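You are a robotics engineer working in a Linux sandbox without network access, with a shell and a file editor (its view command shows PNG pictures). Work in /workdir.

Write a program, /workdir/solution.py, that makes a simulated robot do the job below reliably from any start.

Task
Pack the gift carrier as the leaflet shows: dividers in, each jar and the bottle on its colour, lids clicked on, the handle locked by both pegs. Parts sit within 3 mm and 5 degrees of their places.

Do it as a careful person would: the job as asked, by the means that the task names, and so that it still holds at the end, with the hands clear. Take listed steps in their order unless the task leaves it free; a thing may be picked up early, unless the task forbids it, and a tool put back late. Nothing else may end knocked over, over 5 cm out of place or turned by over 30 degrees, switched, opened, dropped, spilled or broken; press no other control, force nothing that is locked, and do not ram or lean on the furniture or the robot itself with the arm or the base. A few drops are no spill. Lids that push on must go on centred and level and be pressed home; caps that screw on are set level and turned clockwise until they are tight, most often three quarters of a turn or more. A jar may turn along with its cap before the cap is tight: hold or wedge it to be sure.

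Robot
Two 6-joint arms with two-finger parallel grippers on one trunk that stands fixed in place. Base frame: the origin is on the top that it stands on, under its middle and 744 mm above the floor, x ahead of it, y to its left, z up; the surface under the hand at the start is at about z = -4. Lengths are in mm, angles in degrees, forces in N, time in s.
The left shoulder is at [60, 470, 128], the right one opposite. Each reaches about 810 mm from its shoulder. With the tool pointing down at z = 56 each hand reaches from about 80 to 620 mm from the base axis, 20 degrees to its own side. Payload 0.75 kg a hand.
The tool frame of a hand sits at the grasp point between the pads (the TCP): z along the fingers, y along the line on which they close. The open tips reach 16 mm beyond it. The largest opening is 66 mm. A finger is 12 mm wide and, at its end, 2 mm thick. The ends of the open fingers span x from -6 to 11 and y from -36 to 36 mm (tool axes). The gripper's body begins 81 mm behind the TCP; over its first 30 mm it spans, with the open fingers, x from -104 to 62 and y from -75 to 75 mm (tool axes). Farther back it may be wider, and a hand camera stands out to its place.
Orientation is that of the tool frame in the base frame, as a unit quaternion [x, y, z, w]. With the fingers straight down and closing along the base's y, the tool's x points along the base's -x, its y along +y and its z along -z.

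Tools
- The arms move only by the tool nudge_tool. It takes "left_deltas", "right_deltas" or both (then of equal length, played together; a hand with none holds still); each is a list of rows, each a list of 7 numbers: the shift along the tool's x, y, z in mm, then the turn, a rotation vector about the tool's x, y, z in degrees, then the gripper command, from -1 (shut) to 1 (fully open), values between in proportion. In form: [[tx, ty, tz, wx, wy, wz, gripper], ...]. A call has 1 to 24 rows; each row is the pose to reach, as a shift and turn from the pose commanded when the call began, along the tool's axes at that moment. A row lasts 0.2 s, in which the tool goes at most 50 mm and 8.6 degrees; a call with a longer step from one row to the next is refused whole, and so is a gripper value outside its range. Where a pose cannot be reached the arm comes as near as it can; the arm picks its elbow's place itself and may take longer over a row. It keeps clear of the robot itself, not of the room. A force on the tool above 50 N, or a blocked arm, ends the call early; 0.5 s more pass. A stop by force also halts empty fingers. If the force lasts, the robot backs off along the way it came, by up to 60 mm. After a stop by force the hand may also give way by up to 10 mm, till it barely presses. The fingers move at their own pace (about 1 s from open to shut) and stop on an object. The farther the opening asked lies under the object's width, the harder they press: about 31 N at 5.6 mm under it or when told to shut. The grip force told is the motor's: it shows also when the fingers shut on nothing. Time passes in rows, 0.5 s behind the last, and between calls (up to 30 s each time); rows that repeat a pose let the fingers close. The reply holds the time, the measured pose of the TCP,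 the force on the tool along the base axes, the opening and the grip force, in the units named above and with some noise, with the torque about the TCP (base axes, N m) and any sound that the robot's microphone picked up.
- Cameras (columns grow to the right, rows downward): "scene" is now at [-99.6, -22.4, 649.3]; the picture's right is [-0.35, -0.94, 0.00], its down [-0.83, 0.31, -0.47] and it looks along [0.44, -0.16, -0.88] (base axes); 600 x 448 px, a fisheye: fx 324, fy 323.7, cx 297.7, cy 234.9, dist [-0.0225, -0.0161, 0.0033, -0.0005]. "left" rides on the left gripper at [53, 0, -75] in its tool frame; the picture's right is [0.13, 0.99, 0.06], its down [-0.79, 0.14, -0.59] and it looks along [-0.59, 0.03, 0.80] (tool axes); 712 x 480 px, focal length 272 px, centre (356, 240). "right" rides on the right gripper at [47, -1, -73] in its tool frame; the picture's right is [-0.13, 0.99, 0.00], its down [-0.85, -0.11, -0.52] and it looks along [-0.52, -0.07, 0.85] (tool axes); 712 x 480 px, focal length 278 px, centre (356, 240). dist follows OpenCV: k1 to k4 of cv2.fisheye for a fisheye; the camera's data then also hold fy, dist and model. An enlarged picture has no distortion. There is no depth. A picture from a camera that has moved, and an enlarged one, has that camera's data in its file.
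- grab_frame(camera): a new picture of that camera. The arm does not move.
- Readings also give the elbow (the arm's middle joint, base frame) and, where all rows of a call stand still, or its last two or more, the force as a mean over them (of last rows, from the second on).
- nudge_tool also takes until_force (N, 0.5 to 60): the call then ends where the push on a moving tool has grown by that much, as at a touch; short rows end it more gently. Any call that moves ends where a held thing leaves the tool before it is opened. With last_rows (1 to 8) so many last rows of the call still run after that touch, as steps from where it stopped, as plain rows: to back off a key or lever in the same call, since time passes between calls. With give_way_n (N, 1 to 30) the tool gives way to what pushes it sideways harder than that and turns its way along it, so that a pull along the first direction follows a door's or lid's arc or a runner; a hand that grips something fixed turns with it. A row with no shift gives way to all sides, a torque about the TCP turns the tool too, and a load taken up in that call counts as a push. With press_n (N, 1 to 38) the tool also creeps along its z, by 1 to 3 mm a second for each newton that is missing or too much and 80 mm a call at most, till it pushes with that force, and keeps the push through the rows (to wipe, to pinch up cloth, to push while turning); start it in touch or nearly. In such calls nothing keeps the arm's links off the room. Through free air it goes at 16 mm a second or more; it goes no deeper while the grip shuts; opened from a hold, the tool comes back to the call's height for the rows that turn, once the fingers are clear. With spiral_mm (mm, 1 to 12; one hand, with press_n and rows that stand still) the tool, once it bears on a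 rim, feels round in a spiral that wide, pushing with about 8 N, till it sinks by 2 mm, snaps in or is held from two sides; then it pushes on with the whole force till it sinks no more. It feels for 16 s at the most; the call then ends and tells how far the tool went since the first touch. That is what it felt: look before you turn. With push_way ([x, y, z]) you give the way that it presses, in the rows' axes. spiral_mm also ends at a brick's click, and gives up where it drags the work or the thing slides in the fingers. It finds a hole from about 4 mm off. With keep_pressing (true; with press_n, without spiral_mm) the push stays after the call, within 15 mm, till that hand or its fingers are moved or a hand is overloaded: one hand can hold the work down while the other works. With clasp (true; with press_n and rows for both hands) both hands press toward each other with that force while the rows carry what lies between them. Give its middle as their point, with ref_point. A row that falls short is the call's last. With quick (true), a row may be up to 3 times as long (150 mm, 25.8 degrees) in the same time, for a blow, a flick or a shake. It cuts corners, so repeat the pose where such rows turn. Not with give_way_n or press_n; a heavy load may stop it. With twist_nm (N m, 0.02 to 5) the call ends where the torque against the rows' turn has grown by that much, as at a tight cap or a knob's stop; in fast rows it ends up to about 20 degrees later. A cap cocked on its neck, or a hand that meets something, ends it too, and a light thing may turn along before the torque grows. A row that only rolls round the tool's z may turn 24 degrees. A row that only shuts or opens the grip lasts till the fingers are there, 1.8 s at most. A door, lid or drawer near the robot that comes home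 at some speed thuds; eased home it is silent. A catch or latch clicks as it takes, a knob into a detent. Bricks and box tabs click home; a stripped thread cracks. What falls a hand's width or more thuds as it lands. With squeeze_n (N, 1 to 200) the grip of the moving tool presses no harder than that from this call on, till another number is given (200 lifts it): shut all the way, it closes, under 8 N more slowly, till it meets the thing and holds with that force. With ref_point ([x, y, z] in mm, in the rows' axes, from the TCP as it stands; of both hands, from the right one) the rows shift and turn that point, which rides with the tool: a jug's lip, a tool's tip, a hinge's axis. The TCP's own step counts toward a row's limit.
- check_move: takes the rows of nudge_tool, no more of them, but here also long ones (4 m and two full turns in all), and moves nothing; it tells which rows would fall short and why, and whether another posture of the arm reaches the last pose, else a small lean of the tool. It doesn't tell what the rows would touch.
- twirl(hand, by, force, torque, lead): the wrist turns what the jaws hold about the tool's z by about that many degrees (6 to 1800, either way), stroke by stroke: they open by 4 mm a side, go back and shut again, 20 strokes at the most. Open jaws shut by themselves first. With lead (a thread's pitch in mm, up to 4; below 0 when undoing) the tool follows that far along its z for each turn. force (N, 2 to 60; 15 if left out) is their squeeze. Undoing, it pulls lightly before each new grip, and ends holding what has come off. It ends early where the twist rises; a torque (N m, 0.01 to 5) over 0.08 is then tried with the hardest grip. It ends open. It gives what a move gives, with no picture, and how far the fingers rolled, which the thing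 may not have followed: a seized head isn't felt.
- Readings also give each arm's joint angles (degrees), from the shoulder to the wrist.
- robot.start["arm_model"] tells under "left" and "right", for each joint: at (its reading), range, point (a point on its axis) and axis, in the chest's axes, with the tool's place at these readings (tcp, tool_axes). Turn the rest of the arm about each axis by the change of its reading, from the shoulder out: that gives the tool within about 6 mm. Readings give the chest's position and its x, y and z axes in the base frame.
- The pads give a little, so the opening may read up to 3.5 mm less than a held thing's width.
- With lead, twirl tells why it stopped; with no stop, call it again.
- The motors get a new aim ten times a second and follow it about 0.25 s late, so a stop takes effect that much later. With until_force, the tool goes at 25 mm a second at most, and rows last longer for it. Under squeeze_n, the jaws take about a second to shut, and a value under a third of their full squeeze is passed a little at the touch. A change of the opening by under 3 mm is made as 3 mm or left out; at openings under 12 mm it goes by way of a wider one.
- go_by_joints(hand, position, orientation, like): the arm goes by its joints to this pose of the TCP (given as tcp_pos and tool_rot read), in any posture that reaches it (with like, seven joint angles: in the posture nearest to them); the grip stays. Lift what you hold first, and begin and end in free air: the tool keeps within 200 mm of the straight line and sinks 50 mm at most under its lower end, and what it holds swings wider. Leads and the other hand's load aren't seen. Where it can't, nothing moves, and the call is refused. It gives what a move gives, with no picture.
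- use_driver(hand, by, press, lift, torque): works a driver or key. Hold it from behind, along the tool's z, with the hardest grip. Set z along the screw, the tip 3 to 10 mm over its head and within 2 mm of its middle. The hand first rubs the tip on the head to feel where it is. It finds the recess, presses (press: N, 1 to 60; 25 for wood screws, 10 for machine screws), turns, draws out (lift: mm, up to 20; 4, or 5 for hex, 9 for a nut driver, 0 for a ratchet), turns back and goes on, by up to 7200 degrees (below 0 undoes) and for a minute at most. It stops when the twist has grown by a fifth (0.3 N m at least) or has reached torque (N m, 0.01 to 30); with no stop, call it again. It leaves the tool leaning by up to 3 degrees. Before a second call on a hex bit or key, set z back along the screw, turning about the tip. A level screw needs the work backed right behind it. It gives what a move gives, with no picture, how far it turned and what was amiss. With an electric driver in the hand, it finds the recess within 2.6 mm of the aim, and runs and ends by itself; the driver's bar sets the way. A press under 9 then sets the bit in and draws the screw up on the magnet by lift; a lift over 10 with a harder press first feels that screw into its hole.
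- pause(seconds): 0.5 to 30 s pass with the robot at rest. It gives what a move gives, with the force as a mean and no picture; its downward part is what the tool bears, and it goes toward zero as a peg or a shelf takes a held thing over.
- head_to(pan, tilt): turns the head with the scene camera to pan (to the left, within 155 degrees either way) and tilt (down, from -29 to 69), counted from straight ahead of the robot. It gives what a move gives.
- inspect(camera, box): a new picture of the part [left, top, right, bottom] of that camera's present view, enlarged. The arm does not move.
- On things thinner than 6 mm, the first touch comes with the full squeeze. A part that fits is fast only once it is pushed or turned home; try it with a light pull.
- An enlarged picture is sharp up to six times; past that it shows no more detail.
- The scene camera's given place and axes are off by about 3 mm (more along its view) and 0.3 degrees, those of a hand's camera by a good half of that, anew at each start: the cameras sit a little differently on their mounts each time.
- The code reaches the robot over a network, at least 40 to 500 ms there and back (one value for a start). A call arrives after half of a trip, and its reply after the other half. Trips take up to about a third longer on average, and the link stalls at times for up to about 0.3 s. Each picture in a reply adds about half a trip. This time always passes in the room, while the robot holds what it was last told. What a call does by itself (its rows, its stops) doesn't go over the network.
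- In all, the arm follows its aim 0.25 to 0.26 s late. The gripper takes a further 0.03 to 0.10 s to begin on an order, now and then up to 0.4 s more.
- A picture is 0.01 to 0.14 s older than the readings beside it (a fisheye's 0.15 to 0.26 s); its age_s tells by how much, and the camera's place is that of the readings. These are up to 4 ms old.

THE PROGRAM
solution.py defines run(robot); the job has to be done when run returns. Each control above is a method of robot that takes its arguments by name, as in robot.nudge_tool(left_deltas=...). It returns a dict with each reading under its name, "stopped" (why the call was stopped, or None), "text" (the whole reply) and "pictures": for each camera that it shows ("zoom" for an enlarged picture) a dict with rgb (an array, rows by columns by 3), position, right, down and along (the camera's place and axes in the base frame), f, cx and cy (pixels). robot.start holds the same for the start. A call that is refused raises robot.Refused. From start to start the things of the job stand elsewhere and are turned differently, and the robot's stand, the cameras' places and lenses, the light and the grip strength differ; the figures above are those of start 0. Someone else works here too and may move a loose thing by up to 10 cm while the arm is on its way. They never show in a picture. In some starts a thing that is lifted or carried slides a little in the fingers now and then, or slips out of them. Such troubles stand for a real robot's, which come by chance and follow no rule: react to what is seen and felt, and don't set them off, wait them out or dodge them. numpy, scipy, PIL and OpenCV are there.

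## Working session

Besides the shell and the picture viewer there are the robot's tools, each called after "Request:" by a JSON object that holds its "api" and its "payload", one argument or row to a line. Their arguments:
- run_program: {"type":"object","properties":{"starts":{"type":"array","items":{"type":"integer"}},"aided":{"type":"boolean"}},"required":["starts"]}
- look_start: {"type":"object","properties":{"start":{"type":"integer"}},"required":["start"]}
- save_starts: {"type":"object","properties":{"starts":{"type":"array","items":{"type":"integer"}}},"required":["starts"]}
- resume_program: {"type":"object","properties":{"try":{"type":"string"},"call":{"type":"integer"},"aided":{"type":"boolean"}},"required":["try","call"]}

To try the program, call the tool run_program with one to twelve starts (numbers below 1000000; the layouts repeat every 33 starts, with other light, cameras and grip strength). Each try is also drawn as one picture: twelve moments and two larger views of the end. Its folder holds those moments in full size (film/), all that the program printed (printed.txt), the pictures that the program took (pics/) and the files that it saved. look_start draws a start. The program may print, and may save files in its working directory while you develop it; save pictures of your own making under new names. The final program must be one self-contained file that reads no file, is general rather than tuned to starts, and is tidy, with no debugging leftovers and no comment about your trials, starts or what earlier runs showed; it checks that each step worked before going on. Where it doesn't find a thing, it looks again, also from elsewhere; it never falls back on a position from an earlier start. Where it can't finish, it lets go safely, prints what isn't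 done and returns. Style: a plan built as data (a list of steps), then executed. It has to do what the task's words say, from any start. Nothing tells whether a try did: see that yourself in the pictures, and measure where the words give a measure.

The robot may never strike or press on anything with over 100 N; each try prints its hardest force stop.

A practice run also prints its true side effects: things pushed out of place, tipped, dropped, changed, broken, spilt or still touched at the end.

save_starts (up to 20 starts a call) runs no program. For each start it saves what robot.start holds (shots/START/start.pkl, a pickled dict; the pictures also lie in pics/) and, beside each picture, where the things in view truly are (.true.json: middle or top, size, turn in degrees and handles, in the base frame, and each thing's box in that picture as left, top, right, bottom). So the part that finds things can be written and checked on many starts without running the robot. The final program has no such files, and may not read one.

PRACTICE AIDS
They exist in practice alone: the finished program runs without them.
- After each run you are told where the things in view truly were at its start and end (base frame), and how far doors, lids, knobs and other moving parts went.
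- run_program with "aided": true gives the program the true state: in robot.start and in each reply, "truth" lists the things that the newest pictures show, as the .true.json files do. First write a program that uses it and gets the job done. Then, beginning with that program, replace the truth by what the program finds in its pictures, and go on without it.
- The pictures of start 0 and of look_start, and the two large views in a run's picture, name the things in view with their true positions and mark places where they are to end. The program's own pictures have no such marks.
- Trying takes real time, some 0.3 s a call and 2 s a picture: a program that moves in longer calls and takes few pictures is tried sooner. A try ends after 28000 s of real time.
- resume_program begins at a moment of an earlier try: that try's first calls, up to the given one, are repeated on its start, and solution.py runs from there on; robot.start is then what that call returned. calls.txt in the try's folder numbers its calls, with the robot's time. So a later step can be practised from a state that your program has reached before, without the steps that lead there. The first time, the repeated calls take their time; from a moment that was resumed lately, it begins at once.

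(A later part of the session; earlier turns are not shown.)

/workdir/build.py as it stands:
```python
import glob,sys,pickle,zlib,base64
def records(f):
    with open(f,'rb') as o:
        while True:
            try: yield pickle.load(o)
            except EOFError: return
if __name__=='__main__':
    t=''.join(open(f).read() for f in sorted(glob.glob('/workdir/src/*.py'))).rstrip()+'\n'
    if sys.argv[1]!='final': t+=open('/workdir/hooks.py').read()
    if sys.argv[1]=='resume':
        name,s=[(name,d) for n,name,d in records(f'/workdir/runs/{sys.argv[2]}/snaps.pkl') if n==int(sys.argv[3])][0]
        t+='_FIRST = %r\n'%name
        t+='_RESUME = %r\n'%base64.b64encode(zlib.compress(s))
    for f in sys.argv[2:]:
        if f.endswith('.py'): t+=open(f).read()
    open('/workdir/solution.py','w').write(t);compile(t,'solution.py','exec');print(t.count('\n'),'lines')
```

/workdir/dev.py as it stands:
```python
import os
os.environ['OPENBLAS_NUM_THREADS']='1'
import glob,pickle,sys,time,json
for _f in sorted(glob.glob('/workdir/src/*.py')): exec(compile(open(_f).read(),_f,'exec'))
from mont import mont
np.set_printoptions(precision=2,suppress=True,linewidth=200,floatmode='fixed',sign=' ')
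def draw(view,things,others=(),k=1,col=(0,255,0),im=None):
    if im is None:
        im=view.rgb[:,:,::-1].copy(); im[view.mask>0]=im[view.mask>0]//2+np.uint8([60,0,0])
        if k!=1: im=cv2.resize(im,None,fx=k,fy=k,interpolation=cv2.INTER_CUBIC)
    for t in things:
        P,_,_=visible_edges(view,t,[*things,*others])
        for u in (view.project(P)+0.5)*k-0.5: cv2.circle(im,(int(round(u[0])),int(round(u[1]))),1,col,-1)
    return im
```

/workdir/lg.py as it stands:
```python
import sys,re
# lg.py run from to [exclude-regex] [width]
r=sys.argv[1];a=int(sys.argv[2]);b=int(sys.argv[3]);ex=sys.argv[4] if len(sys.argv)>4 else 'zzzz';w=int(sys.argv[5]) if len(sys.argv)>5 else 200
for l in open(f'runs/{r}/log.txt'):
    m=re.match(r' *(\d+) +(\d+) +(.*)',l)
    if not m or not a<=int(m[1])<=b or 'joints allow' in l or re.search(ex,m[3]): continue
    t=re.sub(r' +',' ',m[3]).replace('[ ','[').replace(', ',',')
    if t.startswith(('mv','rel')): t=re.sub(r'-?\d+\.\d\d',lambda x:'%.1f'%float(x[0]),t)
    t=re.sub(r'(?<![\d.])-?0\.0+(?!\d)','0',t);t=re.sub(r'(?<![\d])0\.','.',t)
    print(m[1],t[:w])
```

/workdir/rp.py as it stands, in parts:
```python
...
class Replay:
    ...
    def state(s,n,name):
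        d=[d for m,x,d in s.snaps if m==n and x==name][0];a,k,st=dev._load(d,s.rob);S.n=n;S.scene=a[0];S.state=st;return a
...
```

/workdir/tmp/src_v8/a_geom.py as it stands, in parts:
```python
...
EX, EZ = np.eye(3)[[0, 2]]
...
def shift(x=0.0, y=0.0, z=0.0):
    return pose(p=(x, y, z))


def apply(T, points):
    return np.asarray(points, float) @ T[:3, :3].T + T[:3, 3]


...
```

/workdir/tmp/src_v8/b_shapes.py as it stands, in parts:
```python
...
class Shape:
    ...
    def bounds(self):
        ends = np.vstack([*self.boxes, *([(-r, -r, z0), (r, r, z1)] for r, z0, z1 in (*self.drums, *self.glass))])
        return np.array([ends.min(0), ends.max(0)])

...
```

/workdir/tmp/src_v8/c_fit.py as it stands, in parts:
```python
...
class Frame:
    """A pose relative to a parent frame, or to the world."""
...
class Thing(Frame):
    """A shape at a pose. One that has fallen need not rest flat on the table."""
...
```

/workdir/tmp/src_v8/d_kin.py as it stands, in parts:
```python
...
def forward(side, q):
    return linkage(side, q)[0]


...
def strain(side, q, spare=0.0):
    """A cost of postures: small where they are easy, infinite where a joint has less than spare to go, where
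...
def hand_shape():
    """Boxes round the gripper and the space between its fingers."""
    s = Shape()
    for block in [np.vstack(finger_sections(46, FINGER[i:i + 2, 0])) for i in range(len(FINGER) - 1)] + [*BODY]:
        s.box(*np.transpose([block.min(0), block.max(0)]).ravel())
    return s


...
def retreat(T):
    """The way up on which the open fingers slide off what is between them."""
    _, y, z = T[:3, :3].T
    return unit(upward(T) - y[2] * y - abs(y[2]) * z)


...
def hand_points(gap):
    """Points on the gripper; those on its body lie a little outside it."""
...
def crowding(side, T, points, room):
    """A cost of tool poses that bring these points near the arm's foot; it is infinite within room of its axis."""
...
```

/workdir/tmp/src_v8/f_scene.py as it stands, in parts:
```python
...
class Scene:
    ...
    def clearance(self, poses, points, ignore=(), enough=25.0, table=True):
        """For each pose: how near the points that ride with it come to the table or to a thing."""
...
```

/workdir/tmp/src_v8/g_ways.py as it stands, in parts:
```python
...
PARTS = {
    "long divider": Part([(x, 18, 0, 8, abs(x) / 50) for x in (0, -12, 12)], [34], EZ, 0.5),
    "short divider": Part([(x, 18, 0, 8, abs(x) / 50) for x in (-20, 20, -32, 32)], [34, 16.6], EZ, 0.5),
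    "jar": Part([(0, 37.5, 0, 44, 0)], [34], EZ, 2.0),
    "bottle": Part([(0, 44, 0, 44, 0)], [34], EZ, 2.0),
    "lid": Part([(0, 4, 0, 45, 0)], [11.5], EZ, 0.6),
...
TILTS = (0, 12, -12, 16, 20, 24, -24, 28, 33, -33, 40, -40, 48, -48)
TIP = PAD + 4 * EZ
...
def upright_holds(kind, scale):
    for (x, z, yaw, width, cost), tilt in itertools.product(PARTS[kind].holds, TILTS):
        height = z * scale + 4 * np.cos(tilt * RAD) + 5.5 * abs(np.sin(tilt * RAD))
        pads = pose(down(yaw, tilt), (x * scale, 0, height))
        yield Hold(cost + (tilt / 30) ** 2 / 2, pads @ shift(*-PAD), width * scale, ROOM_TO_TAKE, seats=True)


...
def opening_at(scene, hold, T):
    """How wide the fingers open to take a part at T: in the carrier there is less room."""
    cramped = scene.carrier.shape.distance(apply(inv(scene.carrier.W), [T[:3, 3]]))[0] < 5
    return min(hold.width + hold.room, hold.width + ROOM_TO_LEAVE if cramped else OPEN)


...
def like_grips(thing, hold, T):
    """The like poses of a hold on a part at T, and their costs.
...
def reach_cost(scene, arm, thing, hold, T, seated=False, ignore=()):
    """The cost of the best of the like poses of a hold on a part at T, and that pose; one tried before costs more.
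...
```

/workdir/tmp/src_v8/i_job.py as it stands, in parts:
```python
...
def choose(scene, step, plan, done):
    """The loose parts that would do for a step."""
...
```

```bash
cd /workdir && grep -n "def hand_points" -B32 -A14 src/*.py | cut -d: -f2- | cut -c1-170; grep -n "def strain" -A22 src/*.py | cut -c1-170; sed -n 1,148p src/h_hands.py
```

```text
src/d_kin.py-94-    ring = [(x, y + gap / 2, levels) for x in (x0, (x0 + x1) / 2, x1) for y in (y0, y1)]
src/d_kin.py-95-    points = np.transpose(ring, (0, 2, 1)).reshape(-1, 3)
src/d_kin.py-96-    return [points, points * (1, -1, 1)]
src/d_kin.py-97-
src/d_kin.py-98-

src/d_kin.py-100-    """The corners of convex blocks that make up the gripper."""
, 0]) + [patch(*box.T) for box in BODY]
src/d_kin.py-102-
src/d_kin.py-103-

src/d_kin.py-105-    """Boxes round the gripper and the space between its fingers."""
src/d_kin.py-106-    s = Shape()
i + 2, 0])) for i in range(len(FINGER) - 1)] + [*BODY]:
src/d_kin.py-108-        s.box(*np.transpose([block.min(0), block.max(0)]).ravel())
src/d_kin.py-109-    return s
src/d_kin.py-110-
src/d_kin.py-111-

src/d_kin.py-113-    """The way up from a pose of the tool; beside an arm's foot it slants away from that, along the pads."""
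3, 3] - shoulder(side)) * (1, 1, 0) for side in SIDES), key=norm)
src/d_kin.py-115-    slant = unit(away) * np.clip((170 - norm(away)) / 40, 0, 0.8)
3, 1] * T[:3, 1]
src/d_kin.py-117-
src/d_kin.py-118-

src/d_kin.py-120-    """The way up on which the open fingers slide off what is between them."""
3, :3].T
src/d_kin.py-122-    return unit(upward(T) - y[2] * y - abs(y[2]) * z)
src/d_kin.py-123-
src/d_kin.py-124-
src/d_kin.py-125-@functools.lru_cache(200)
126:def hand_points(gap):
src/d_kin.py-127-    """Points on the gripper; those on its body lie a little outside it."""
src/d_kin.py-128-    points = finger_sections(gap, np.array([16, 10, 3, -5, -14, -25, -38, -52, -66.0]))
3] + [[-3], [3]]:
src/d_kin.py-130-        xs, ys, zs = (np.linspace(a, b, int((b - a) / 18) + 2) for a, b in zip(low, high))
]), patch(xs[[0, -1]], ys, zs[:-1]), patch(xs[1:-1], ys[[0, -1]], zs[:-1])]
src/d_kin.py-132-    return np.vstack(points + [patch((-45, 0, 45), (-35, 0, 35), (-135, -170, -205, -240))])
src/d_kin.py-133-
src/d_kin.py-134-

src/d_kin.py-136-    """A cost of tool poses that bring these points near the arm's foot; it is infinite within room of its axis."""
3, :3].swapaxes(-1, -2) + T[..., None, :3, 3] - shoulder(side)
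src/d_kin.py-138-    at[..., 2] = np.maximum(at[..., 2] + 40, 0)
src/d_kin.py-139-    gap = norm(at, axis=-1).min(-1)
src/d_kin.py-140-    return np.where(gap > room, (np.maximum(140 - gap, 0) / 7) ** 2, np.inf)
src/d_kin.py:66:def strain(side, q, spare=0.0):
src/d_kin.py-67-    """A cost of postures: small where they are easy, infinite where a joint has less than spare to go, where
src/d_kin.py-68-    the left upper arm leans back too far toward the wall beside the table, or where the mast is in the way."""
src/d_kin.py-69-    waist, upper, elbow, roll, pitch, last = np.moveaxis(q, -1, 0)
src/d_kin.py-70-    to_wall = 10 * (16.5 - (side == "left") * np.sin(waist * RAD) * upper)
src/d_kin.py-71-    possible = np.min([elbow - 23, 170 - elbow, 72 - abs(upper), 82 - abs(roll), pitch - 13, 124 - pitch,
src/d_kin.py-72-                       170 - abs(last), 165 - abs(waist), to_wall, to_mast(side, waist, upper, elbow) - 108], 0) > spare
src/d_kin.py-73-    cost = ((np.maximum(60 - elbow, 0) / 22) ** 2 + (np.maximum(35 - pitch, 0) / 15) ** 2
src/d_kin.py-74-            + (roll / 60) ** 2 + (last / 150) ** 2)
src/d_kin.py-75-    return np.where(possible, cost, np.inf)
src/d_kin.py-76-
src/d_kin.py-77-
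src/d_kin.py-78-def down(yaw=0.0, tilt=0.0):
src/d_kin.py-79-    """The tool pointing down and, by tilt, toward the direction yaw."""
src/d_kin.py-80-    return rz(yaw) @ ry(180 - tilt)
src/d_kin.py-81-
src/d_kin.py-82-
src/d_kin.py-83-# The gripper along the tool's axes. A finger is given by sections: z, then its span in x and in y.
src/d_kin.py-84-PAD = np.array([3.0, 0.0, 12.0])
src/d_kin.py-85-FINGER = np.array([(16, -2.5, 8.5, 0, 2.5), (0, -8, 13, 0, 9), (-20, -15, 19, 1, 17.5),
src/d_kin.py-86-                   (-40, -22, 30, 4, 30), (-52, -25, 32, 4, 35), (-66, -25, 32, 4, 35)])
src/d_kin.py-87-BODY = np.array([((-22, -75, -101), (33, 75, -72)), ((20, -14, -98), (66, 14, -66)),
src/d_kin.py-88-                 ((-116, -24, -140), (-38, 24, -92)), ((-40, -26, -225), (26, 26, -84))])
--
src/e_arm.py:54:    def strain(self, T, spare=0.0):
src/e_arm.py-55-        """A cost of tool poses, for the joints and for the room beside the arm's foot."""
src/e_arm.py-56-        return strain(self.side, self.joints(T), spare) + crowding(self.side, T, OUTLINE, 122)
src/e_arm.py-57-
src/e_arm.py-58-    def lag(self, q, ways):
src/e_arm.py-59-        """How far the aims lie from the joints when these last moved in the given ways."""
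src/e_arm.py-60-        load = gravity(self.side, q)
src/e_arm.py-61-        sag = -load * (0, 0.17, 0.1, 0.8, 0.6, 0)
src/e_arm.py-62-        friction = np.array([0.15, 0.15 + 0.1 * abs(load[1]), 0.1 + 0.08 * abs(load[2]), 0.1, 0.14, 0.15])
src/e_arm.py-63-        return sag + self.play[:6] + ways * (friction + self.play[6:])
src/e_arm.py-64-
src/e_arm.py-65-    def learn(self, ways):
src/e_arm.py-66-        moved = np.eye(6)[abs(ways) == 1]
src/e_arm.py-67-        H = np.hstack([moved, moved * ways])
src/e_arm.py-68-        back = moved @ inv(jacobian(self.side, self.q))
src/e_arm.py-69-        noise = back @ spread(0.3, 0.3, 0.3, 0.15, 0.15, 0.15) @ back.T + 0.04 ** 2 * np.eye(len(H))
src/e_arm.py-70-        gain = self.doubt @ H.T @ inv(H @ self.doubt @ H.T + noise)
src/e_arm.py-71-        surprise = inverse(self.side, self.aim) - self.q - self.lag(self.q, ways)
src/e_arm.py-72-        self.play += gain @ moved @ np.clip(surprise, -0.6, 0.6)
src/e_arm.py-73-        self.doubt -= gain @ H @ self.doubt
src/e_arm.py-74-
src/e_arm.py-75-    def send(self, aims):
src/e_arm.py-76-        """Command these poses, one a row."""
# ---------------------------------------------------------------- taking, carrying and seating

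TOOL_DOUBT = spread(0.7, 0.7, 0.5, 0.15, 0.15, 0.2)
PEG_HOME, WELL_PLACED, MISS_ALLOWED, TURN_ALLOWED, TURN_DOUBT = 1.9, 2.3, 3.0, 5.0, 5.0


class Unseen(Setback):
    """The fingers hold a thing, but the cameras do not tell how."""


def travel(scene, arm, T):
    """Take a hand to a pose, with the other one out of the way unless it holds a thing out."""
    if not scene.other(arm).held:
        park(scene, scene.other(arm))
    arm.drop_fix()
    arm.move(route(scene, arm, T))


def park(scene, arm):
    arm.drop_fix()
    if not arm.parked():
        arm.move(route(scene, arm, arm.home))


def study_arms(scene, views):
    """Look at the carrier from many postures, and so learn where the hands truly are."""
    shots = []
    for arm in scene.arms:
        for T in viewpoints(scene, arm, 7):
            travel(scene, arm, T)
            shots.append((arm, arm.view(), arm.q))
    for arm in scene.arms:
        park(scene, arm)
    for priors in ([spread(9, 9, 9, 3, 3, 3), spread(3, 3, 3, 1, 1, 1)], [spread(3, 3, 3, 1, 1, 1)]):
        looks = []
        for arm, view, q in shots:
            view.frame = camera = Frame(arm.footing @ forward(arm.side, q + arm.offsets) @ arm.camera.T)
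            for prior in priors:
                covariances, shares = fit([view], [scene.carrier], {camera: prior}, scene.things)
            if shares[scene.carrier][0] > SURE:
                looks.append((arm, q, inv(scene.carrier.W) @ camera.W, covariances[camera]))
        scene.calibrate(looks, views)
    if min(sum(look[0] is arm for look in looks) for arm in scene.arms) < 3:
        raise Setback("the hands' cameras do not show the carrier well enough")


def clear_of(scene, thing, T, gap=32):
    """The pose to which the tool retreats from T to be that far beyond a thing."""
    up = retreat(T)
    top = max((apply(part.W, part.shape.corners()) @ up).max() for part in scene.group(thing))
    return shift(*up * (top + gap - T[:3, 3] @ up)) @ T


def empty_hand(arm):
    arm.held, arm.pads.T = None, shift(*PAD)


def check_hold(scene, arm):
    """Raise a setback if the fingers have shut on nothing."""
    thing = arm.held
    if thing and arm.gap < max(0.8 * arm.hold.width - 4, 2):
        thing.fallen = scene.shaken = True
        scene.forget(thing)
        empty_hand(arm)
        raise Setback(f"the {thing.kind} has left the fingers")


def locate(scene, arm, thing):
    """Find, with the hand's camera, just where the hand is against a thing that rests. Gives the view."""
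    views, before = [arm.view()], thing.T
    if thing.fallen:
        views.append(scene.zoom_on([thing], 30))
    for coarse, reach in ((True, 4.0), (False, 1.5)):
        priors = {thing: scene.resting(thing, reach, 1.0), arm.tool: spread(0.3, 0.3, 1.0, 0.3, 0.3, 0.1)}
        share, count = fit(views, scene.group(thing), priors, scene.solids(), coarse)[1][thing]
    if share < SURE or count < 20:
        thing.T, thing.doubts = before, thing.doubts + 1
        thing.fallen |= thing.doubts > 1
        arm.drop_fix()
        raise Setback(f"the {thing.kind} is not where it was seen")
    if thing.fallen:
        scene.raise_to_table(thing)
    arm.keep_fix()
    return views[0]


def check_neighbours(scene, view, thing):
    """Raise a setback, once for each, if things that might now be in the hand's way have left their places."""
    near = [other for other in scene.loose() if other is not thing and not other.doubts
            and other.shape.distance(apply(inv(other.W), [thing.W[:3, 3]]))[0] < 150]
    gone = near and scene.gone([view, scene.zoom_on(near)], near, 0.45)
    if gone:
        for other in gone:
            other.doubts += 1
        raise Setback(f"a {gone[0].kind} nearby is not where it was seen")


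def way_out(scene, arm):
    """The direction in which the held part comes free: upward, unless it is a peg in its hole."""
    thing = arm.held
    pinned = thing.kind == "peg" and scene.carrier.shape.distance(
        apply(inv(scene.carrier.W) @ thing.W, thing.shape.points)).min() < -1.5
    return thing.W[:3, :3] @ PARTS["peg"].out if pinned else upward(arm.tool.T)


def take(scene, carry):
    """Grip a thing, and lift it or have the other hand leave it."""
    arm, giver, thing, hold = carry.arm, scene.other(carry.arm), carry.thing, carry.hold
    arm.tried.append(thing.W @ carry.taken)
    arm.opening = opening_at(scene, hold, thing.W)
    if arm.opening < arm.gap - 3:
        arm.fingers(arm.opening)
    travel(scene, arm, clear_of(scene, thing, thing.W @ carry.taken, 42 if thing.fallen else 32))
    check_neighbours(scene, locate(scene, arm, thing), thing)
    if scene.clearance([thing.W @ carry.taken], arm.points(), [thing], table=False)[0] < -1:
        raise Setback(f"the {thing.kind} needs another hold")
    arm.settle(clear_of(scene, thing, thing.W @ carry.taken, 22), hold.room / 8)
    arm.settle(thing.W @ carry.taken, 0.8)
    arm.fingers(0)
    if not hold.width - 4.5 < arm.gap < hold.width + 2.5:
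        raise Setback(f"the fingers did not shut on the {thing.kind}")
    thing.attach(arm.pads)
    thing.T = thing.T @ carry.taken @ inv(carry.left)
    squared = inv(arm.pads.T) @ inv(carry.left)
    thing.T = pose(squared[:3, :3], (thing.T[0, 3], squared[1, 3], thing.T[2, 3]))
    arm.held, arm.hold, thing.fallen = thing, hold, False
    if giver.held:
        empty_hand(giver)
        giver.fingers(giver.hold.width + giver.hold.room)
        giver.glide(giver.tool.T @ shift(z=-60), free=False)
    else:
        arm.glide(shift(*30 * way_out(scene, arm)) @ arm.tool.T, free=False)
    check_hold(scene, arm)


def look_at_carrier(scene, also=()):
    """A view from the scene camera, with the carrier fitted to it, and one from each hand.
    Those of parked hands are enlarged, and fitted to the carrier."""
    carrier, before = scene.carrier, scene.carrier.T
    things = [*scene.group(carrier), *also]
    views = [scene.zoom_on(things)]
    share, count = fit(views, [carrier], {carrier: scene.resting(carrier, 3.5, 0.05)}, scene.things)[1][carrier]
    if share < SURE or count < 30:
        carrier.T = before
        if count >= 30:
            raise Setback("the carrier is not where it was seen")
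    for arm in scene.arms:
        if not arm.parked():
```

```bash
cd /workdir && cat t81.py; cat py; sed -n 110,300p src/g_ways.py
```

```text
from rp import *
r=Replay(sys.argv[1]);scene,step,plan,done=r.state(int(sys.argv[2]),'perform')
for a in scene.arms: a.hand=Thing('hand',hand_shape(),np.eye(4),a.tool)
seat=Frame(step.seat, done[step.on] if step.on else scene.carrier)
t=choose(scene,step,plan,done)[0];T=seat.W;part=PARTS[t.kind]
for arm in scene.arms:
  for (h,tilt),hold in zip(itertools.product(part.holds,TILTS),upright_holds(t.kind,scene.scale)):
    grips,cost=like_grips(t,hold,T)
    up = np.array([[retreat(grip)] for grip in T @ grips])
    back = T[:3, :3] @ part.out * (part.mouths[0] + 12)
    poses = np.repeat((T @ grips)[:, None], 9, axis=1)
    poses[..., :3, 3] += back * np.c_[[0, 1, 2, 3, 3, 3, 3, 3, 3]] / 3 + up * np.c_[[0, 0, 0, 0, 14, 30, 55, 80, 110]]
    joints = arm.joints(poses[:, [0, 3, 5]])
    points=hand_points(opening_at(scene, hold, T))
    cl=scene.clearance(poses[0], points, [t, *(a.tool for a in scene.arms)])
    as_read = np.array([forward(arm.side, q) for q in joints[0]])
    if h[2] in (0,180): print(arm.side,h[2],tilt,'strain',strain(arm.side,joints,6)[0].round(1),'crowd',crowding(arm.side,as_read,points,104).round(1),'clear',cl.min().round(1),joints[0,0].round())
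#!/bin/bash
PYTHONPATH=/workdir:$PYTHONPATH exec python3 "$@"
        entries.append((cost, grip, arm, hold))
    return entries


def cheapest(carries):
    return min(carries, key=lambda carry: carry.cost, default=Carry(np.inf, *[None] * 6))


def best_carry(thing, starts, ends, place=None):
    return cheapest(Carry(take + leave, arm, thing, hold, taken, left, place)
                    for (take, taken, arm, hold), (leave, left, _, _) in zip(starts, ends))


def free_places(scene, thing, near, room, number=3, attitude=UPRIGHT, height=0.0):
    """Poses on the table, not far from a point, where the part would have most room."""
    period = KINDS[thing.kind].period if attitude is UPRIGHT else 360
    rests = np.array(turned(period, 45, thing.shape.laid(attitude, height)))
    footprint = apply(inv(rests[0]), apply(rests[0], thing.shape.points[::4]) * (1, 1, 0) + 5 * EZ)
    places = []
    for x, y in itertools.product(range(60, 500, 30), range(-390, 400, 30)):
        poses = shift(x, y, scene.level) @ rests
        gaps = scene.clearance(poses, footprint, [thing], room, table=False)
        good = gaps > max(15, 0.6 * gaps.max())
        if good.any():
            places.append((gaps[good].mean() - 0.06 * norm((x, y) - np.array(near)), (x, y), poses[good]))
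    chosen = {}
    for _, spot, poses in sorted(places, key=lambda place: -place[0]):
        if len(chosen) < number and all(norm(np.subtract(spot, other)) > 70 for other in chosen):
            chosen[spot] = poses
    return [T for poses in chosen.values() for T in poses]


def carry_to_meet(scene, thing, start):
    """The best carry, from this start, to a place in the air where the other hand can take the part over."""
    take, taken, giver, hold = start
    taker, sign, points = scene.other(giver), SIDES[giver.side], hand_points(OPEN)
    grips = np.array([inv(taken) @ T for each in upright_holds(thing.kind, scene.scale)
                      for T in turned(360, max(KINDS[thing.kind].period, 45), each.T)])
    gaps = np.array([giver.hand.shape.distance(apply(T, points)).min() for T in grips])
    grips, gaps = grips[gaps > 5], gaps[gaps > 5]
    offers = np.array([pose(down(-sign * yaw, tilt) @ rz(roll), (x, y, scene.level + MEETING_HEIGHT))
                       for x, y, yaw, tilt, roll in itertools.product((200, 290), (-50, 50), (50, 75, 100),
                                                                      (30, 45, 60, 75), range(0, 360, 30))])
    offers = offers[giver.strain(offers, 10) < 3]
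    takings = offers[:, None] @ grips
    costs = giver.strain(offers)[:, None] + taker.strain(takings, 14) + 100 / gaps
    costs[sign * takings[..., 1, 2] < 0.4] = np.inf
    load = np.vstack([points, apply(inv(taken), thing.shape.points)])
    for i, j in zip(*np.unravel_index(np.argsort(costs, axis=None)[:200], costs.shape)):
        if min(scene.clearance([offers[i]], load, [thing]), scene.clearance([takings[i, j]], points, [thing])) > 20:
            return Carry(take + costs[i, j] + 10, giver, thing, hold, taken, taken, offers[i] @ inv(taken))
    return cheapest([])


def carry_upright(scene, thing, starts):
    """The best carry that stands a fallen part up, holds it out to the other hand, or lays it on its side."""
    near = thing.W[:2, 3]
    stands = [(reach_costs(scene, thing, place), place) for place in free_places(scene, thing, near, 60, 5)]
    options = [best_carry(thing, starts, *stand) for stand in stands]
    for start in sorted(starts, key=lambda entry: entry[0]):
        if start[0] + 14 < cheapest(options).cost and thing.parent is None:
            options.append(carry_to_meet(scene, thing, start))
    if cheapest(options).cost > 36:
        for place in free_places(scene, thing, near, 60, 5, KINDS[thing.kind].toppled):
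            stop = reach_costs(scene, thing, place)
            first = best_carry(thing, starts, stop, place)
            second = cheapest(best_carry(thing, stop, *stand) for stand in stands)
            options.append(first._replace(cost=max(first.cost, min(second.cost, 30)) + 16))
    return cheapest(options)


def carry_toward(scene, thing, seat, ignore=()):
    """The best carry to a seat, or to a place from where a new hold gets there."""
    starts, ends = reach_costs(scene, thing, thing.W, False, ignore), reach_costs(scene, thing, seat, True, ignore)
    options = [best_carry(thing, starts, ends)]
    if options[0].cost > 22 and all(np.isfinite([entry[0] for entry in costs]).any() for costs in (starts, ends)):
        for place in free_places(scene, thing, (140, 0), 45, 10):
            stop = reach_costs(scene, thing, place, like=(starts, ends))
            first = best_carry(thing, starts, stop, place)
            options.append(first._replace(cost=max(first.cost, best_carry(thing, stop, ends).cost) + 8))
        if thing.fallen and cheapest(options).cost > 26:
            first = carry_upright(scene, thing, starts)
            options.append(first._replace(cost=first.cost + 12))
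    return cheapest(options)


def plan_carry(scene, thing, seat):
    """The next carry that helps to get a part to its seat; it may be of a neighbour that is in the way."""
    options = [carry_toward(scene, thing, seat)]
    for other in scene.loose("handle", "bottle", "jar", "lid", "peg"):
        near = other.shape.distance(apply(inv(other.W), [thing.W[:3, 3], seat[:3, 3]])).min() < 150
        if options[0].cost > 23 and near and other is not thing and not other.fallen and thing.parent is None:
            eased = carry_toward(scene, thing, seat, [other]).cost + 18
            if eased < options[0].cost:
                starts = reach_costs(scene, other, other.W)
                for place in free_places(scene, other, other.W[:2, 3], 130):
                    aside = best_carry(other, starts, reach_costs(scene, other, place, like=[starts]), place)
                    options.append(aside._replace(cost=eased + 0.1 * aside.cost))
    return cheapest(options)


def next_carry(scene, things, seat):
    """The best carry for any of these like parts; one that has fallen is fetched first."""
    for fallen in (True, False):
        carry = cheapest(plan_carry(scene, thing, seat) for thing in things if thing.fallen == fallen)
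        if np.isfinite(carry.cost):
            return carry
    raise Setback(f"no hand can take the {things[0].kind} to its place")


def within_reach(arm, T):
    """The pose, shifted toward or away from the shoulder as little as is needed to reach it."""
    away = unit((T[:3, 3] - HAND * T[:3, 2] - shoulder(arm.side))[:2])
    nearby = (shift(*d * away) @ T for d in sorted(range(-120, 130, 8), key=abs))
    return next((P for P in nearby if np.isfinite(arm.strain(P))), T)


def swing(arm, A, B, inward):
    """Poses from A to B round the shoulder, turning the way the wrist can: drawn inward halfway,
    or, without that, with all joints turning evenly."""
    a, b, centre = arm.joints(A), arm.joints(B), shoulder(arm.side)
    if inward is None:
        return [arm.model(q) for q in np.linspace(a, b, int(abs(a - b).max() / 4) + 2)]
    turn = (b[0] - b[5]) - (a[0] - a[5])
    turn += rotvec(B[:3, :3] @ (rz(turn) @ A[:3, :3]).T)[2]
    rest = rotvec((rz(turn) @ A[:3, :3]).T @ B[:3, :3])
    ends = [complex(*(T[:2, 3] - centre[:2])) for T in (A, B)]
    bearings, radii = np.angle(ends), np.abs(ends)
    length = norm([np.ptp(bearings) * radii.max(), np.ptp(radii) + 3 * abs(inward), A[2, 3] - B[2, 3]])
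    poses = []
    for s in np.linspace(0, 1, int(max(length / 26, abs(turn) / 7, norm(rest) / 5)) + 2):
        radius = radii @ (1 - s, s) - inward * np.sin(np.pi * s)
        at = radius * np.exp(1j * bearings @ (1 - s, s)) + complex(*centre[:2])
        height = (1 - s) * A[2, 3] + s * B[2, 3]
        poses.append(pose(rz(s * turn) @ A[:3, :3] @ rot(s * rest), (at.real, at.imag, height)))
    return poses


def route(scene, arm, B):
    """The lowest clear way from where the tool is to B: up, across and down."""
    A, points, ignore = arm.tool.T, arm.points(), [arm.tool]
    close = min(scene.clearance([A], points, ignore)[0] - 0.5, 0)
    hang = -min((points @ T[2, :3]).min() for T in (A, B))
    heights = np.arange(scene.level + hang + (35 if arm.held else 115), 340, 15)
    for room, height, inward in [*itertools.product((16, 8), heights, (0, 70, -70, 150)),
                                 *itertools.product([8], heights[::-1], [None])]:
        C, D = (within_reach(arm, shift(*upward(T) * (height - T[2, 3])) @ T) if T[2, 3] < height else T
                for T in (A, B))
        up, across, drop = straight(A, C, 14), swing(arm, C, D, inward), straight(D, B, 14)
        across[1:-1] = [within_reach(arm, T) for T in across[1:-1]]
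        if (np.isfinite(arm.strain(np.array(across[1:]))).all()
                and scene.clearance(across, points, ignore, room).min() >= room
                and scene.clearance(up + drop, points, ignore, 2).min() > close):
            return up + across[1:] + drop[:-1] + straight(([D] + drop)[-2], B, 7)
    raise Setback(f"the {arm.side} hand finds no clear way")


def viewpoints(scene, arm, number):
    """Postures, as unlike as can be, from which the hand's camera sees the whole carrier."""
    centre = scene.carrier.W[:3, 3]
    ahead = unit((centre - shoulder(arm.side)) * (1, 1, 0))
    corners = apply(scene.carrier.W, scene.carrier.shape.corners())
    poses = []
    for yaw, tilt, back, aside, height in itertools.product(range(0, 360, 20), (-25, 0, 25, 40), (0, 50, 100, 160, 230),
                                                            (-130, -60, 0, 60, 130), (165, 215)):
        T = pose(down(yaw, tilt), centre - back * ahead + aside * np.cross(EZ, ahead) + height * EZ)
        c = apply(inv(T @ arm.camera.T), corners)
        across, downward = (c[:, :2] / np.maximum(c[:, 2:], 1)).T
        if abs(across).max() < 1.0 and -0.8 < downward.min() and downward.mean() < -0.2:
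            poses.append(T)
    poses = np.array(poses)
    poses = poses[(arm.strain(poses, 6) < 2.5) & (scene.clearance(poses, hand_points(OPEN)) > 24)]
    joints = arm.joints(poses) * (2, 1.5, 1, 1.5, 1, 1)
    chosen = [int(joints[:, 5].argmin())]
    while len(chosen) < number:
        chosen.append(int(norm(joints[:, None] - joints[chosen], axis=2).min(1).argmax()))
    return poses[sorted(chosen, key=lambda i: joints[i, 5])]


def lookouts(scene, arm):
    """Poses from which the hand's camera looks over its side of the table."""
    poses = []
    for bearing, far in ((0, 300), (35, 430), (40, 250), (70, 430), (85, 250)):
        yaw = -bearing * SIDES[arm.side]
        poses.append(pose(down(yaw, -5), shoulder(arm.side) + rz(yaw) @ (far, 0, 100)))
    return [T for T in poses if scene.clearance([T], hand_points(OPEN))[0] > 24]
```

```bash
cd /workdir && python3 lg.py 053_start157 608 692 "fit" 170
```

```text
608 >take left peg@[298,151,-8] cost 12.3 tilt 12 seat q[-55,13,119,5,37,-14]
610 mv 25 [291.0 157.4 38.9] miss [.7 -.7 -.8] [0 -.1 0] gap 27.1
610 >locate left peg@[298,151,-8]
612 mv 2 [291.0 157.9 29.5] miss [-1.2 -1.0 0] [-.1 -.1 -.1] gap 27.1
613 mv 1 [291.0 157.9 29.5] miss [-1.5 -.5 -.5] [0 0 -.4] gap 27.1
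614 mv 1 [291.0 157.9 29.5] miss [-.3 -.1 .6] [.2 0 0] gap 27.1
615 mv 3 [291.0 157.9 13.0] miss [-.7 -.4 -.4] [0 0 -.2] gap 27.1
616 mv 1 [291.0 157.9 13.0] miss [-.1 -.8 0] [-.1 .1 0] gap 27.1
617 fingers 0 14.1
618 mv 6 [291.0 157.0 43.4] miss [-.2 -.7 .7] [-.1 .2 -.2] gap 14.1
618 >pin_in left
620 mv 40 [153.3 231.2 32.7] miss [1.9 1.6 -.2] [.1 -.1 .4] gap 14.1
620 >watch left
623 rel [-30.4 2.2 3.7 1.8 -19.0 1.3] pads [.1 -.1 -.2 -1.9 -19.1 -.6] fix [-.7 -.2 -.2 0 0 0]
623 SETBACK the peg has shifted too far in the fingers
623 >recover
625 mv 16 [310.0 325.0 320.0] miss [-2.2 -3.0 -.3] [-.2 -.2 -.4] gap 14.1
632 scene carrier@[173,81,-7] leaflet@[442,-30,-7] rack@[197,304,-7]
632 >put_aside left
632 >set_down left
633 mv 16 [296.8 213.7 26.9] miss [-.8 -1.3 .4] [-.1 .3 -.5] gap 14.1
633 >watch left
635 rel [0 -1.7 15.0 -.2 1.4 -.5] pads [0 -.1 -.3 -1.9 -17.7 -.6] fix [0 0 0 0 0 0]
636 mv 5 [296.2 213.3 18.8] miss [-.5 -.1 .6] [0 0 -.1] gap 14.1
637 mv 5 [296.6 214.0 10.5] miss [-.9 -.9 2.4] [0 .1 -.1] gap 14.1
638 mv 2 [295.7 213.1 12.8] miss [.1 -.1 .1] [0 0 .4] gap 14.1
638 >let_go left
639 fingers 22.0 22.1
640 mv 5 [294.8 211.8 40.4] miss [-1.3 -1.1 .8] [-.1 -.1 .1] gap 22.1
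640 >locate left peg@[299,209,-8]
641 >search_table
641 >perform peg 2
641 >take left peg@[299,209,-7] cost 11.5 tilt 12 seat q[-48,6,129,2,34,-4]
642 mv 18 [292.0 216.0 39.9] miss [-.6 -.6 .1] [-.1 0 -.1] gap 27.1
642 >locate left peg@[299,209,-7]
644 mv 2 [292.1 216.0 30.2] miss [-.9 -1.2 .7] [-.3 0 .1] gap 27.1
645 mv 1 [292.1 216.0 30.2] miss [-1.2 .6 -1.1] [.2 .2 -.1] gap 27.1
646 mv 3 [292.1 216.0 13.7] miss [-1.1 .5 -.1] [0 0 -.1] gap 27.1
647 mv 1 [292.1 216.0 13.7] miss [-.4 -.1 -.5] [.2 .1 -.1] gap 27.1
648 fingers 0 14.1
649 mv 5 [291.6 215.6 43.4] miss [-.8 -1.4 .3] [-.3 -.2 -.3] gap 14.1
649 >pin_in left
650 mv 19 [153.3 231.9 31.9] miss [.2 -.4 -.4] [-.2 -.1 .3] gap 14.1
650 >watch left
653 rel [-29.6 -.2 -.9 -1.9 -2.4 -.3] pads [-.6 -.1 1.7 1.9 -2.2 .1] fix [-.1 -.3 -.5 0 0 0]
654 mv 3 [153.9 223.2 33.5] miss [-.7 -.7 .6] [-.2 0 -.3] gap 14.1
655 mv 1 [153.9 223.2 33.5] miss [.1 -.5 .6] [-.1 -.1 -.3] gap 14.1
656 mv 5 [155.1 214.3 33.5] miss [.1 .4 -.3] [.3 -.2 -.1] gap 14.1
656 >watch left
659 rel [-13.6 -.1 .4 .2 -1.2 -.3] pads [-.5 0 1.4 1.9 -3.6 .1] fix [-.1 0 -.3 0 0 0]
660 mv 4 [156.5 205.3 33.2] miss [0 .5 .4] [.2 .1 -.1] gap 14.1
661 mv 2 [156.5 205.8 33.5] miss [0 -.5 0] [0 0 .2] gap 14.1
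662 fingers 22.0 22.1
663 mv 4 [153.6 226.8 35.0] miss [-1.1 .1 -.3] [.1 0 -.1] gap 22.1
664 fingers 0 0
665 mv 9 [155.5 211.9 35.0] miss [-.3 6.7 -.1] [1.2 .2 0] gap 0
666 mv 1 [154.0 223.8 35.0] miss [.4 -.8 .8] [.2 -.1 0] gap 0
667 fingers 40.0 39.9
670 >measure peg@[159,192,12] left
670 MEASURED peg 3.0 4.5 [2.96 -.41 -1.03] [.23 -4.48 .53] seat [110,0]
671 mv 1 [153.5 226.6 35.0] miss [.6 -.3 0] [-.1 -.1 -.3] gap 39.9
672 fingers 0 0
673 mv 9 [155.7 209.8 35.1] miss [-.8 7.8 -.2] [1.3 .2 .1] gap 0
674 mv 2 [153.9 223.7 35.0] miss [0 -1.4 .9] [.4 -.1 0] gap 0
675 fingers 40.0 39.9
678 >measure peg@[159,192,12] left
678 MEASURED peg 2.3 3.9 [2.22 -.42 -.83] [.06 -3.94 .18] seat [110,0]
679 mv 2 [153.5 226.6 35.1] miss [-.3 -.4 .9] [-.1 0 -.2] gap 39.9
680 fingers 0 0
681 mv 10 [156.0 207.7 35.1] miss [-1.3 9.7 -.7] [1.6 .3 .2] gap 0
682 mv 2 [153.9 223.6 35.1] miss [.4 0 -.3] [.1 -.1 -.1] gap 0
683 fingers 40.0 39.9
686 >measure peg@[159,192,12] left
686 MEASURED peg 2.0 4.8 [1.95 -.44 -.55] [-.18 -4.83 .12] seat [110,0]
687 mv 5 [153.5 223.7 59.7] miss [.6 -.1 0] [-.1 .1 0] gap 39.9
690 >measure peg@[159,192,12] left
690 MEASURED peg 2.0 4.8 [1.95 -.21 -.61] [-.99 -4.57 -.89] seat [110,0]
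690 >review last check
691 mv 17 [310.0 325.0 320.0] miss [-.8 -.9 -1.5] [.1 0 .1] gap 39.9
```

```bash
cd /workdir && cat > t82.py <<'E'
from rp import *
r=Replay(sys.argv[1]);scene,step,plan,done=r.state(int(sys.argv[2]),'perform')
for a in scene.arms: a.hand=Thing('hand',hand_shape(),np.eye(4),a.tool)
seat=Frame(step.seat, done[step.on] if step.on else scene.carrier)
t=choose(scene,step,plan,done)[0];T=seat.W;part=PARTS[t.kind]
ign=[t, *(a.tool for a in scene.arms)]
for arm in scene.arms:
  for (h,tilt),hold in zip(itertools.product(part.holds,TILTS),upright_holds(t.kind,scene.scale)):
    grips,cost=like_grips(t,hold,T)
    up = np.array([[retreat(grip)] for grip in T @ grips])
    back = T[:3, :3] @ part.out * (part.mouths[0] + 12)
    poses = np.repeat((T @ grips)[:, None], 9, axis=1)
    poses[..., :3, 3] += back * np.c_[[0, 1, 2, 3, 3, 3, 3, 3, 3]] / 3 + up * np.c_[[0, 0, 0, 0, 14, 30, 55, 80, 110]]
    joints = arm.joints(poses[:, [0, 3, 5]])
    points=hand_points(opening_at(scene, hold, T))
    cl=scene.clearance(poses[0], points, ign)
    cl2=scene.clearance(poses[0], hand_points(hold.width-1), ign)
    low,high=t.shape.bounds()
    tips=apply(hold.T,[TIP-5.5*EX,TIP+5.5*EX]);w=np.exp(2*(tips-tips.mean(0))@EX)
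    P=T@shift(*np.array([low[0],0,(low[2]+high[2])/2])-w@tips/w.sum())@hold.T
    cl3=scene.clearance([P],hand_points(0),ign)
    as_read = np.array([forward(arm.side, q) for q in joints[0]])
    st=strain(arm.side,joints,(6,6,1.5))[0]
    if h[0]!=-14 and (arm.side=='left' or np.isfinite(st).any()): print(arm.side,h[0],h[2],tilt,'strain',st.round(1),'crowd',crowding(arm.side,as_read,points,104).round(1),'clear %.1f %.1f %.1f'%(cl.min(),cl2.min(),cl3.min()),joints[0,0].round().astype(int),joints[0,1].round().astype(int),'%.1f'%reach_cost(scene,arm,t,hold,T,True,ign)[0])
E
./py t82.py 053_start157 641
```

```text
left -11 0 0 strain [ 0.00  0.00  0.00] crowd [ 0.00  0.00  0.00] clear -1.2 -1.9 1.5 [-70   1 130   1  50  12] [-69  -4 136   1  49  13] inf
left -11 0 12 strain [ 0.00  0.00  0.00] crowd [ 0.00  0.00  0.00] clear 0.9 0.9 14.2 [-68  -6 139  -4  36  18] [-66 -12 145  -5  36  20] 8.1
left -11 0 -12 strain [ 0.00  0.00  0.00] crowd [ 0.00  0.00  0.00] clear -4.5 -4.5 -5.7 [-72   8 121   3  63   9] [-71   3 128   4  61  10] inf
left -11 0 16 strain [ 0.10  0.10   inf] crowd [ 0.00  0.00  0.00] clear 1.6 1.6 16.0 [-67  -8 142  -7  32  21] [-65 -14 148  -8  32  24] inf
left -11 0 20 strain [ 0.40  0.30   inf] crowd [ 0.00  0.00  0.00] clear 2.2 2.2 16.7 [-66 -10 145 -11  27  26] [-64 -16 151 -13  28  30] inf
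left -11 0 24 strain [ 0.80  0.80   inf] crowd [ 0.00  0.00  0.00] clear 2.1 2.1 16.7 [-65 -11 148 -18  22  33] [-62 -17 153 -20  24  38] inf
left -11 0 -24 strain [ 0.00  0.00  0.00] crowd [ 0.00  0.00  0.00] clear -7.5 -7.5 -3.8 [-73  16 112   5  76   7] [-72  11 120   5  73   8] inf
left -11 0 28 strain [ inf  inf  inf] crowd [ 0.00  0.00  0.00] clear 2.0 2.0 16.7 [-64 -12 151 -28  18  44] [-60 -19 156 -31  20  49] inf
left -11 0 33 strain [ inf  inf  inf] crowd [ 0.00  0.90  0.00] clear 2.0 2.0 16.7 [-62 -13 154 -51  14  68] [-58 -20 159 -52  17  71] inf
left -11 0 -33 strain [ 0.00  0.00  0.00] crowd [ 0.00  0.00  0.00] clear -14.2 -14.2 -6.2 [-74  22 106   6  85   6] [-73  18 114   6  82   7] inf
left -11 0 40 strain [ inf  inf  inf] crowd [  0.60  18.20   2.80] clear -1.6 -1.6 16.1 [-60 -13 159 -99  15 118] [-54 -20 164 -90  18 113] inf
left -11 0 -40 strain [ 0.00  0.00  0.00] crowd [ 0.00  0.00  0.00] clear -16.5 -16.5 -13.9 [-74  27 102   6  92   6] [-73  22 110   7  88   6] inf
left -11 0 48 strain [ inf  inf  inf] crowd [ inf  inf  inf] clear -20.0 -20.0 -4.8 [ -56  -11  164 -130   26  151] [ -49  -17  169 -118   28  146] inf
left -11 0 -48 strain [ 0.00  0.00  0.00] crowd [ 0.00  0.00  0.00] clear -18.8 -18.8 -17.1 [-75  32  97   7 100   6] [-74  28 105   7  95   6] inf
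left -11 180 0 strain [  inf   inf  1.20] crowd [ 0.00  0.70  0.00] clear -1.8 -2.7 -4.9 [ -70    0  131    1   50 -168] [ -68   -5  138    1   49 -167] inf
left -11 180 12 strain [ inf  inf  inf] crowd [ 0.00  0.00  0.00] clear -5.2 -5.2 -2.7 [ -72    7  122    3   63 -171] [ -71    2  129    4   61 -170] inf
left -11 180 -12 strain [ 1.20  1.10  1.10] crowd [  0.00  16.70   9.60] clear -0.7 -0.7 -3.1 [ -68   -7  140   -4   36 -162] [ -66  -12  146   -5   36 -159] inf
left -11 180 16 strain [ inf  inf  inf] crowd [ 0.00  0.00  0.00] clear -5.9 -5.9 -3.0 [ -72   10  119    4   68 -172] [ -71    5  126    4   65 -171] inf
left -11 180 20 strain [ inf  inf  inf] crowd [ 0.00  0.00  0.00] clear -4.0 -4.0 -3.6 [ -73   12  116    4   72 -172] [ -72    7  124    5   69 -172] inf
left -11 180 24 strain [ inf  inf  inf] crowd [ 0.00  0.00  0.00] clear -4.8 -4.8 -5.1 [ -73   15  114    5   76 -173] [ -72   10  121    5   73 -172] inf
left -11 180 -24 strain [ 1.80  1.60   inf] crowd [ 13.80    inf    inf] clear -2.2 -2.2 1.2 [ -65  -12  149  -19   22 -146] [ -61  -18  154  -21   23 -141] inf
left -11 180 28 strain [ inf  inf  inf] crowd [ 0.00  0.00  0.00] clear -5.4 -5.4 -2.6 [ -73   18  111    5   80 -173] [ -72   13  118    6   77 -173] inf
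left -11 180 33 strain [ inf  inf  inf] crowd [ 0.00  0.00  0.00] clear -6.8 -6.8 -5.3 [ -74   21  107    6   85 -174] [ -73   16  115    6   82 -173] inf
left -11 180 -33 strain [ inf  inf  inf] crowd [ inf  inf  inf] clear -1.9 -1.9 6.2 [ -62  -13  155  -55   14 -108] [ -57  -20  161  -55   17 -105] inf
left -11 180 40 strain [ inf  inf  inf] crowd [ 0.00  0.00  0.00] clear -9.1 -9.1 -5.7 [ -74   26  103    6   92 -174] [ -73   21  111    7   88 -174] inf
left -11 180 -40 strain [ inf  inf  inf] crowd [ inf  inf  inf] clear -8.2 -8.2 3.5 [ -59  -13  160 -103   15  -58] [-53 -19 165 -93  19 -63] inf
left -11 180 48 strain [ inf  inf  inf] crowd [ 0.00  0.00  0.00] clear -9.4 -9.6 -9.0 [ -74   31   98    7  100 -174] [ -74   27  106    7   96 -174] inf
left -11 180 -48 strain [ inf  inf  inf] crowd [ inf  inf  inf] clear -20.5 -20.5 -8.7 [ -56  -10  165 -132   27  -26] [ -48  -15  170 -120   30  -31] inf
left 0 90 0 strain [ 0.30  0.30  0.30] crowd [ 0.00  0.00  0.00] clear -9.3 -10.8 -2.0 [-70   2 128   1  50 -78] [-69  -3 135   1  49 -77] inf
left 0 90 12 strain [ 0.50  0.50  0.50] crowd [ 0.00  0.00  0.00] clear -9.3 -10.8 -1.8 [-78   2 130  17  50 -97] [-78  -4 137  17  48 -97] inf
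left 0 90 -12 strain [ 0.20  0.20  0.20] crowd [ 0.00  0.00  0.00] clear -9.3 -10.8 -0.8 [-62   5 126 -13  55 -62] [-60   0 132 -13  54 -59] inf
left 0 90 16 strain [ 0.60  0.60  0.60] crowd [ 0.00  0.00  0.00] clear -9.3 -10.8 -2.7 [ -81    2  130   22   50 -103] [ -81   -3  137   22   49 -104] inf
left 0 90 20 strain [ 0.70  0.70  0.70] crowd [ 0.00  0.00  0.00] clear -9.3 -10.8 -2.7 [ -84    2  131   27   51 -109] [ -84   -3  137   27   50 -110] inf
left 0 90 24 strain [ 0.90  0.90  0.80] crowd [ 0.00  0.00  0.00] clear -9.3 -10.8 -1.2 [ -87    3  131   31   53 -115] [ -87   -2  137   32   52 -116] inf
left 0 90 -24 strain [ 0.30  0.20  0.20] crowd [ 0.00  0.00  0.00] clear -9.3 -10.8 -4.3 [-55   9 123 -23  62 -49] [-52   5 129 -23  61 -46] inf
left 0 90 28 strain [ 1.00  1.00  0.90] crowd [ 0.00  0.00  0.00] clear -9.3 -10.8 -0.8 [ -89    4  131   36   55 -120] [ -90   -1  138   36   54 -122] inf
left 0 90 33 strain [ 1.20  1.20  1.10] crowd [ 0.00  0.00  0.00] clear -9.3 -10.8 -0.8 [ -92    6  131   40   57 -127] [ -94    1  138   41   57 -129] inf
left 0 90 -33 strain [ 0.30  0.30  0.30] crowd [ 0.00  0.00  0.00] clear -9.3 -10.8 -0.8 [-51  13 121 -29  68 -42] [-48   9 127 -28  68 -39] inf
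left 0 90 40 strain [ 1.40  1.40  1.30] crowd [ 0.00  0.00  0.00] clear -9.3 -10.8 3.5 [ -96    9  131   46   62 -134] [ -98    5  137   46   61 -137] inf
left 0 90 -40 strain [ 0.40  0.30  0.30] crowd [ 0.00  0.00  0.00] clear -9.3 -10.8 3.1 [-48  17 119 -33  73 -38] [-45  13 125 -31  73 -35] inf
left 0 90 48 strain [ 1.60  1.60  1.50] crowd [ 0.00  0.00  0.00] clear -9.3 -10.8 5.6 [-100   13  130   51   67 -142] [-102    9  137   51   66 -145] inf
left 0 90 -48 strain [ 0.40  0.40  0.40] crowd [ 0.00  0.00  0.00] clear -9.3 -10.8 5.6 [-45  22 117 -36  79 -34] [-42  18 123 -34  78 -30] inf
left 0 270 0 strain [ 0.50  0.50  0.50] crowd [ 0.00  0.00  0.00] clear -9.3 -10.8 -2.0 [-71   2 129   1  50 101] [-70  -3 135   1  49 102] inf
left 0 270 12 strain [ 0.70  0.70  0.70] crowd [ 0.00  0.00  0.00] clear -9.3 -10.8 -1.8 [-63   4 126 -13  55 117] [-61  -1 133 -13  54 120] inf
left 0 270 -12 strain [ 0.40  0.40  0.40] crowd [ 0.00  0.00  0.00] clear -9.3 -10.8 -0.7 [-80   2 130  17  50  82] [-79  -4 137  17  48  82] inf
left 0 270 16 strain [ 0.70  0.80  0.70] crowd [ 0.00  0.00  0.00] clear -9.3 -10.8 -2.7 [-61   5 126 -17  57 122] [-58   1 132 -17  56 125] inf
left 0 270 20 strain [ 0.80  0.90  0.80] crowd [ 0.00  0.00  0.00] clear -9.3 -10.8 -2.7 [-58   7 125 -20  60 126] [-56   2 131 -20  59 129] inf
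left 0 270 24 strain [ 0.90  0.90  0.90] crowd [ 0.00  0.00  0.00] clear -9.3 -10.8 -2.3 [-56   8 124 -23  62 130] [-53   4 130 -23  62 133] inf
left 0 270 -24 strain [ 0.50  0.50  0.40] crowd [ 0.00  0.00  0.00] clear -9.3 -10.8 -4.3 [-88   4 131  31  53  64] [-88  -1 138  32  52  62] inf
left 0 270 28 strain [ 1.00  1.00  1.00] crowd [ 0.00  0.00  0.00] clear -9.3 -10.8 -0.8 [-54  10 123 -26  65 133] [-51   6 129 -26  64 136] inf
left 0 270 33 strain [ 1.10  1.10  1.00] crowd [ 0.00  0.00  0.00] clear -9.3 -10.8 -0.8 [-52  12 121 -29  68 137] [-49   8 127 -28  68 140] inf
left 0 270 -33 strain [ 0.60  0.60  0.50] crowd [ 0.00  0.00  0.00] clear -9.3 -10.8 -0.8 [-93   7 131  40  57  52] [-95   2 138  41  56  50] inf
left 0 270 40 strain [ 1.20  1.20  1.20] crowd [ 0.00  0.00  0.00] clear -9.3 -10.8 3.4 [-49  16 119 -33  73 142] [-46  12 125 -32  73 145] inf
left 0 270 -40 strain [ 0.70  0.70  0.60] crowd [ 0.00  0.00  0.00] clear -9.3 -10.8 3.7 [-97  10 131  46  62  45] [-99   6 137  46  61  42] inf
left 0 270 48 strain [ 1.30  1.30  1.30] crowd [ 0.00  0.00  0.00] clear -9.3 -10.8 5.6 [-46  21 117 -37  79 146] [-43  17 123 -35  78 149] inf
left 0 270 -48 strain [ 0.80  0.80  0.70] crowd [ 0.00  0.00  0.00] clear -9.3 -10.8 5.6 [-101   14  130   51   67   37] [-103   10  137   50   66   34] inf
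right -11 0 -33 strain [ 1.30   inf   inf] crowd [ 0.00  0.00  0.00] clear -14.2 -14.2 -6.2 [  80   53   50   10   46  156] [  81   67   24    7   59  160] inf
right -11 0 -40 strain [ 1.10  1.60  1.80] crowd [ 0.00  0.00  0.00] clear -16.5 -16.5 -13.9 [  79   49   61   18   34  147] [  80   58   44   13   41  153] inf
right -11 0 -48 strain [ 1.80  1.40  1.20] crowd [ 0.00  0.00  0.00] clear -18.8 -18.8 -17.1 [  78   47   70   36   23  129] [  80   54   56   27   27  140] inf
right -11 180 28 strain [ 1.30   inf   inf] crowd [ 0.00  0.00  0.00] clear -5.4 -5.4 -2.6 [ 81  60  35   6  59 -20] [ 82  72  11   4  70 -17] inf
right -11 180 33 strain [ 0.40   inf   inf] crowd [ 0.00  0.00  0.00] clear -6.8 -6.8 -5.3 [ 80  55  47   9  48 -24] [ 81  73  11   6  65 -18] inf
right -11 180 40 strain [ 0.10  0.80  1.10] crowd [ 0.00  0.00  0.00] clear -9.1 -9.1 -5.7 [ 79  50  58  17  35 -31] [ 81  59  41  13  43 -26] inf
right -11 180 48 strain [ 1.00  0.50  0.30] crowd [ 0.00  0.00  0.00] clear -9.4 -9.6 -9.0 [ 79  47  68  34  24 -49] [ 80  54  54  25  29 -38] inf
```

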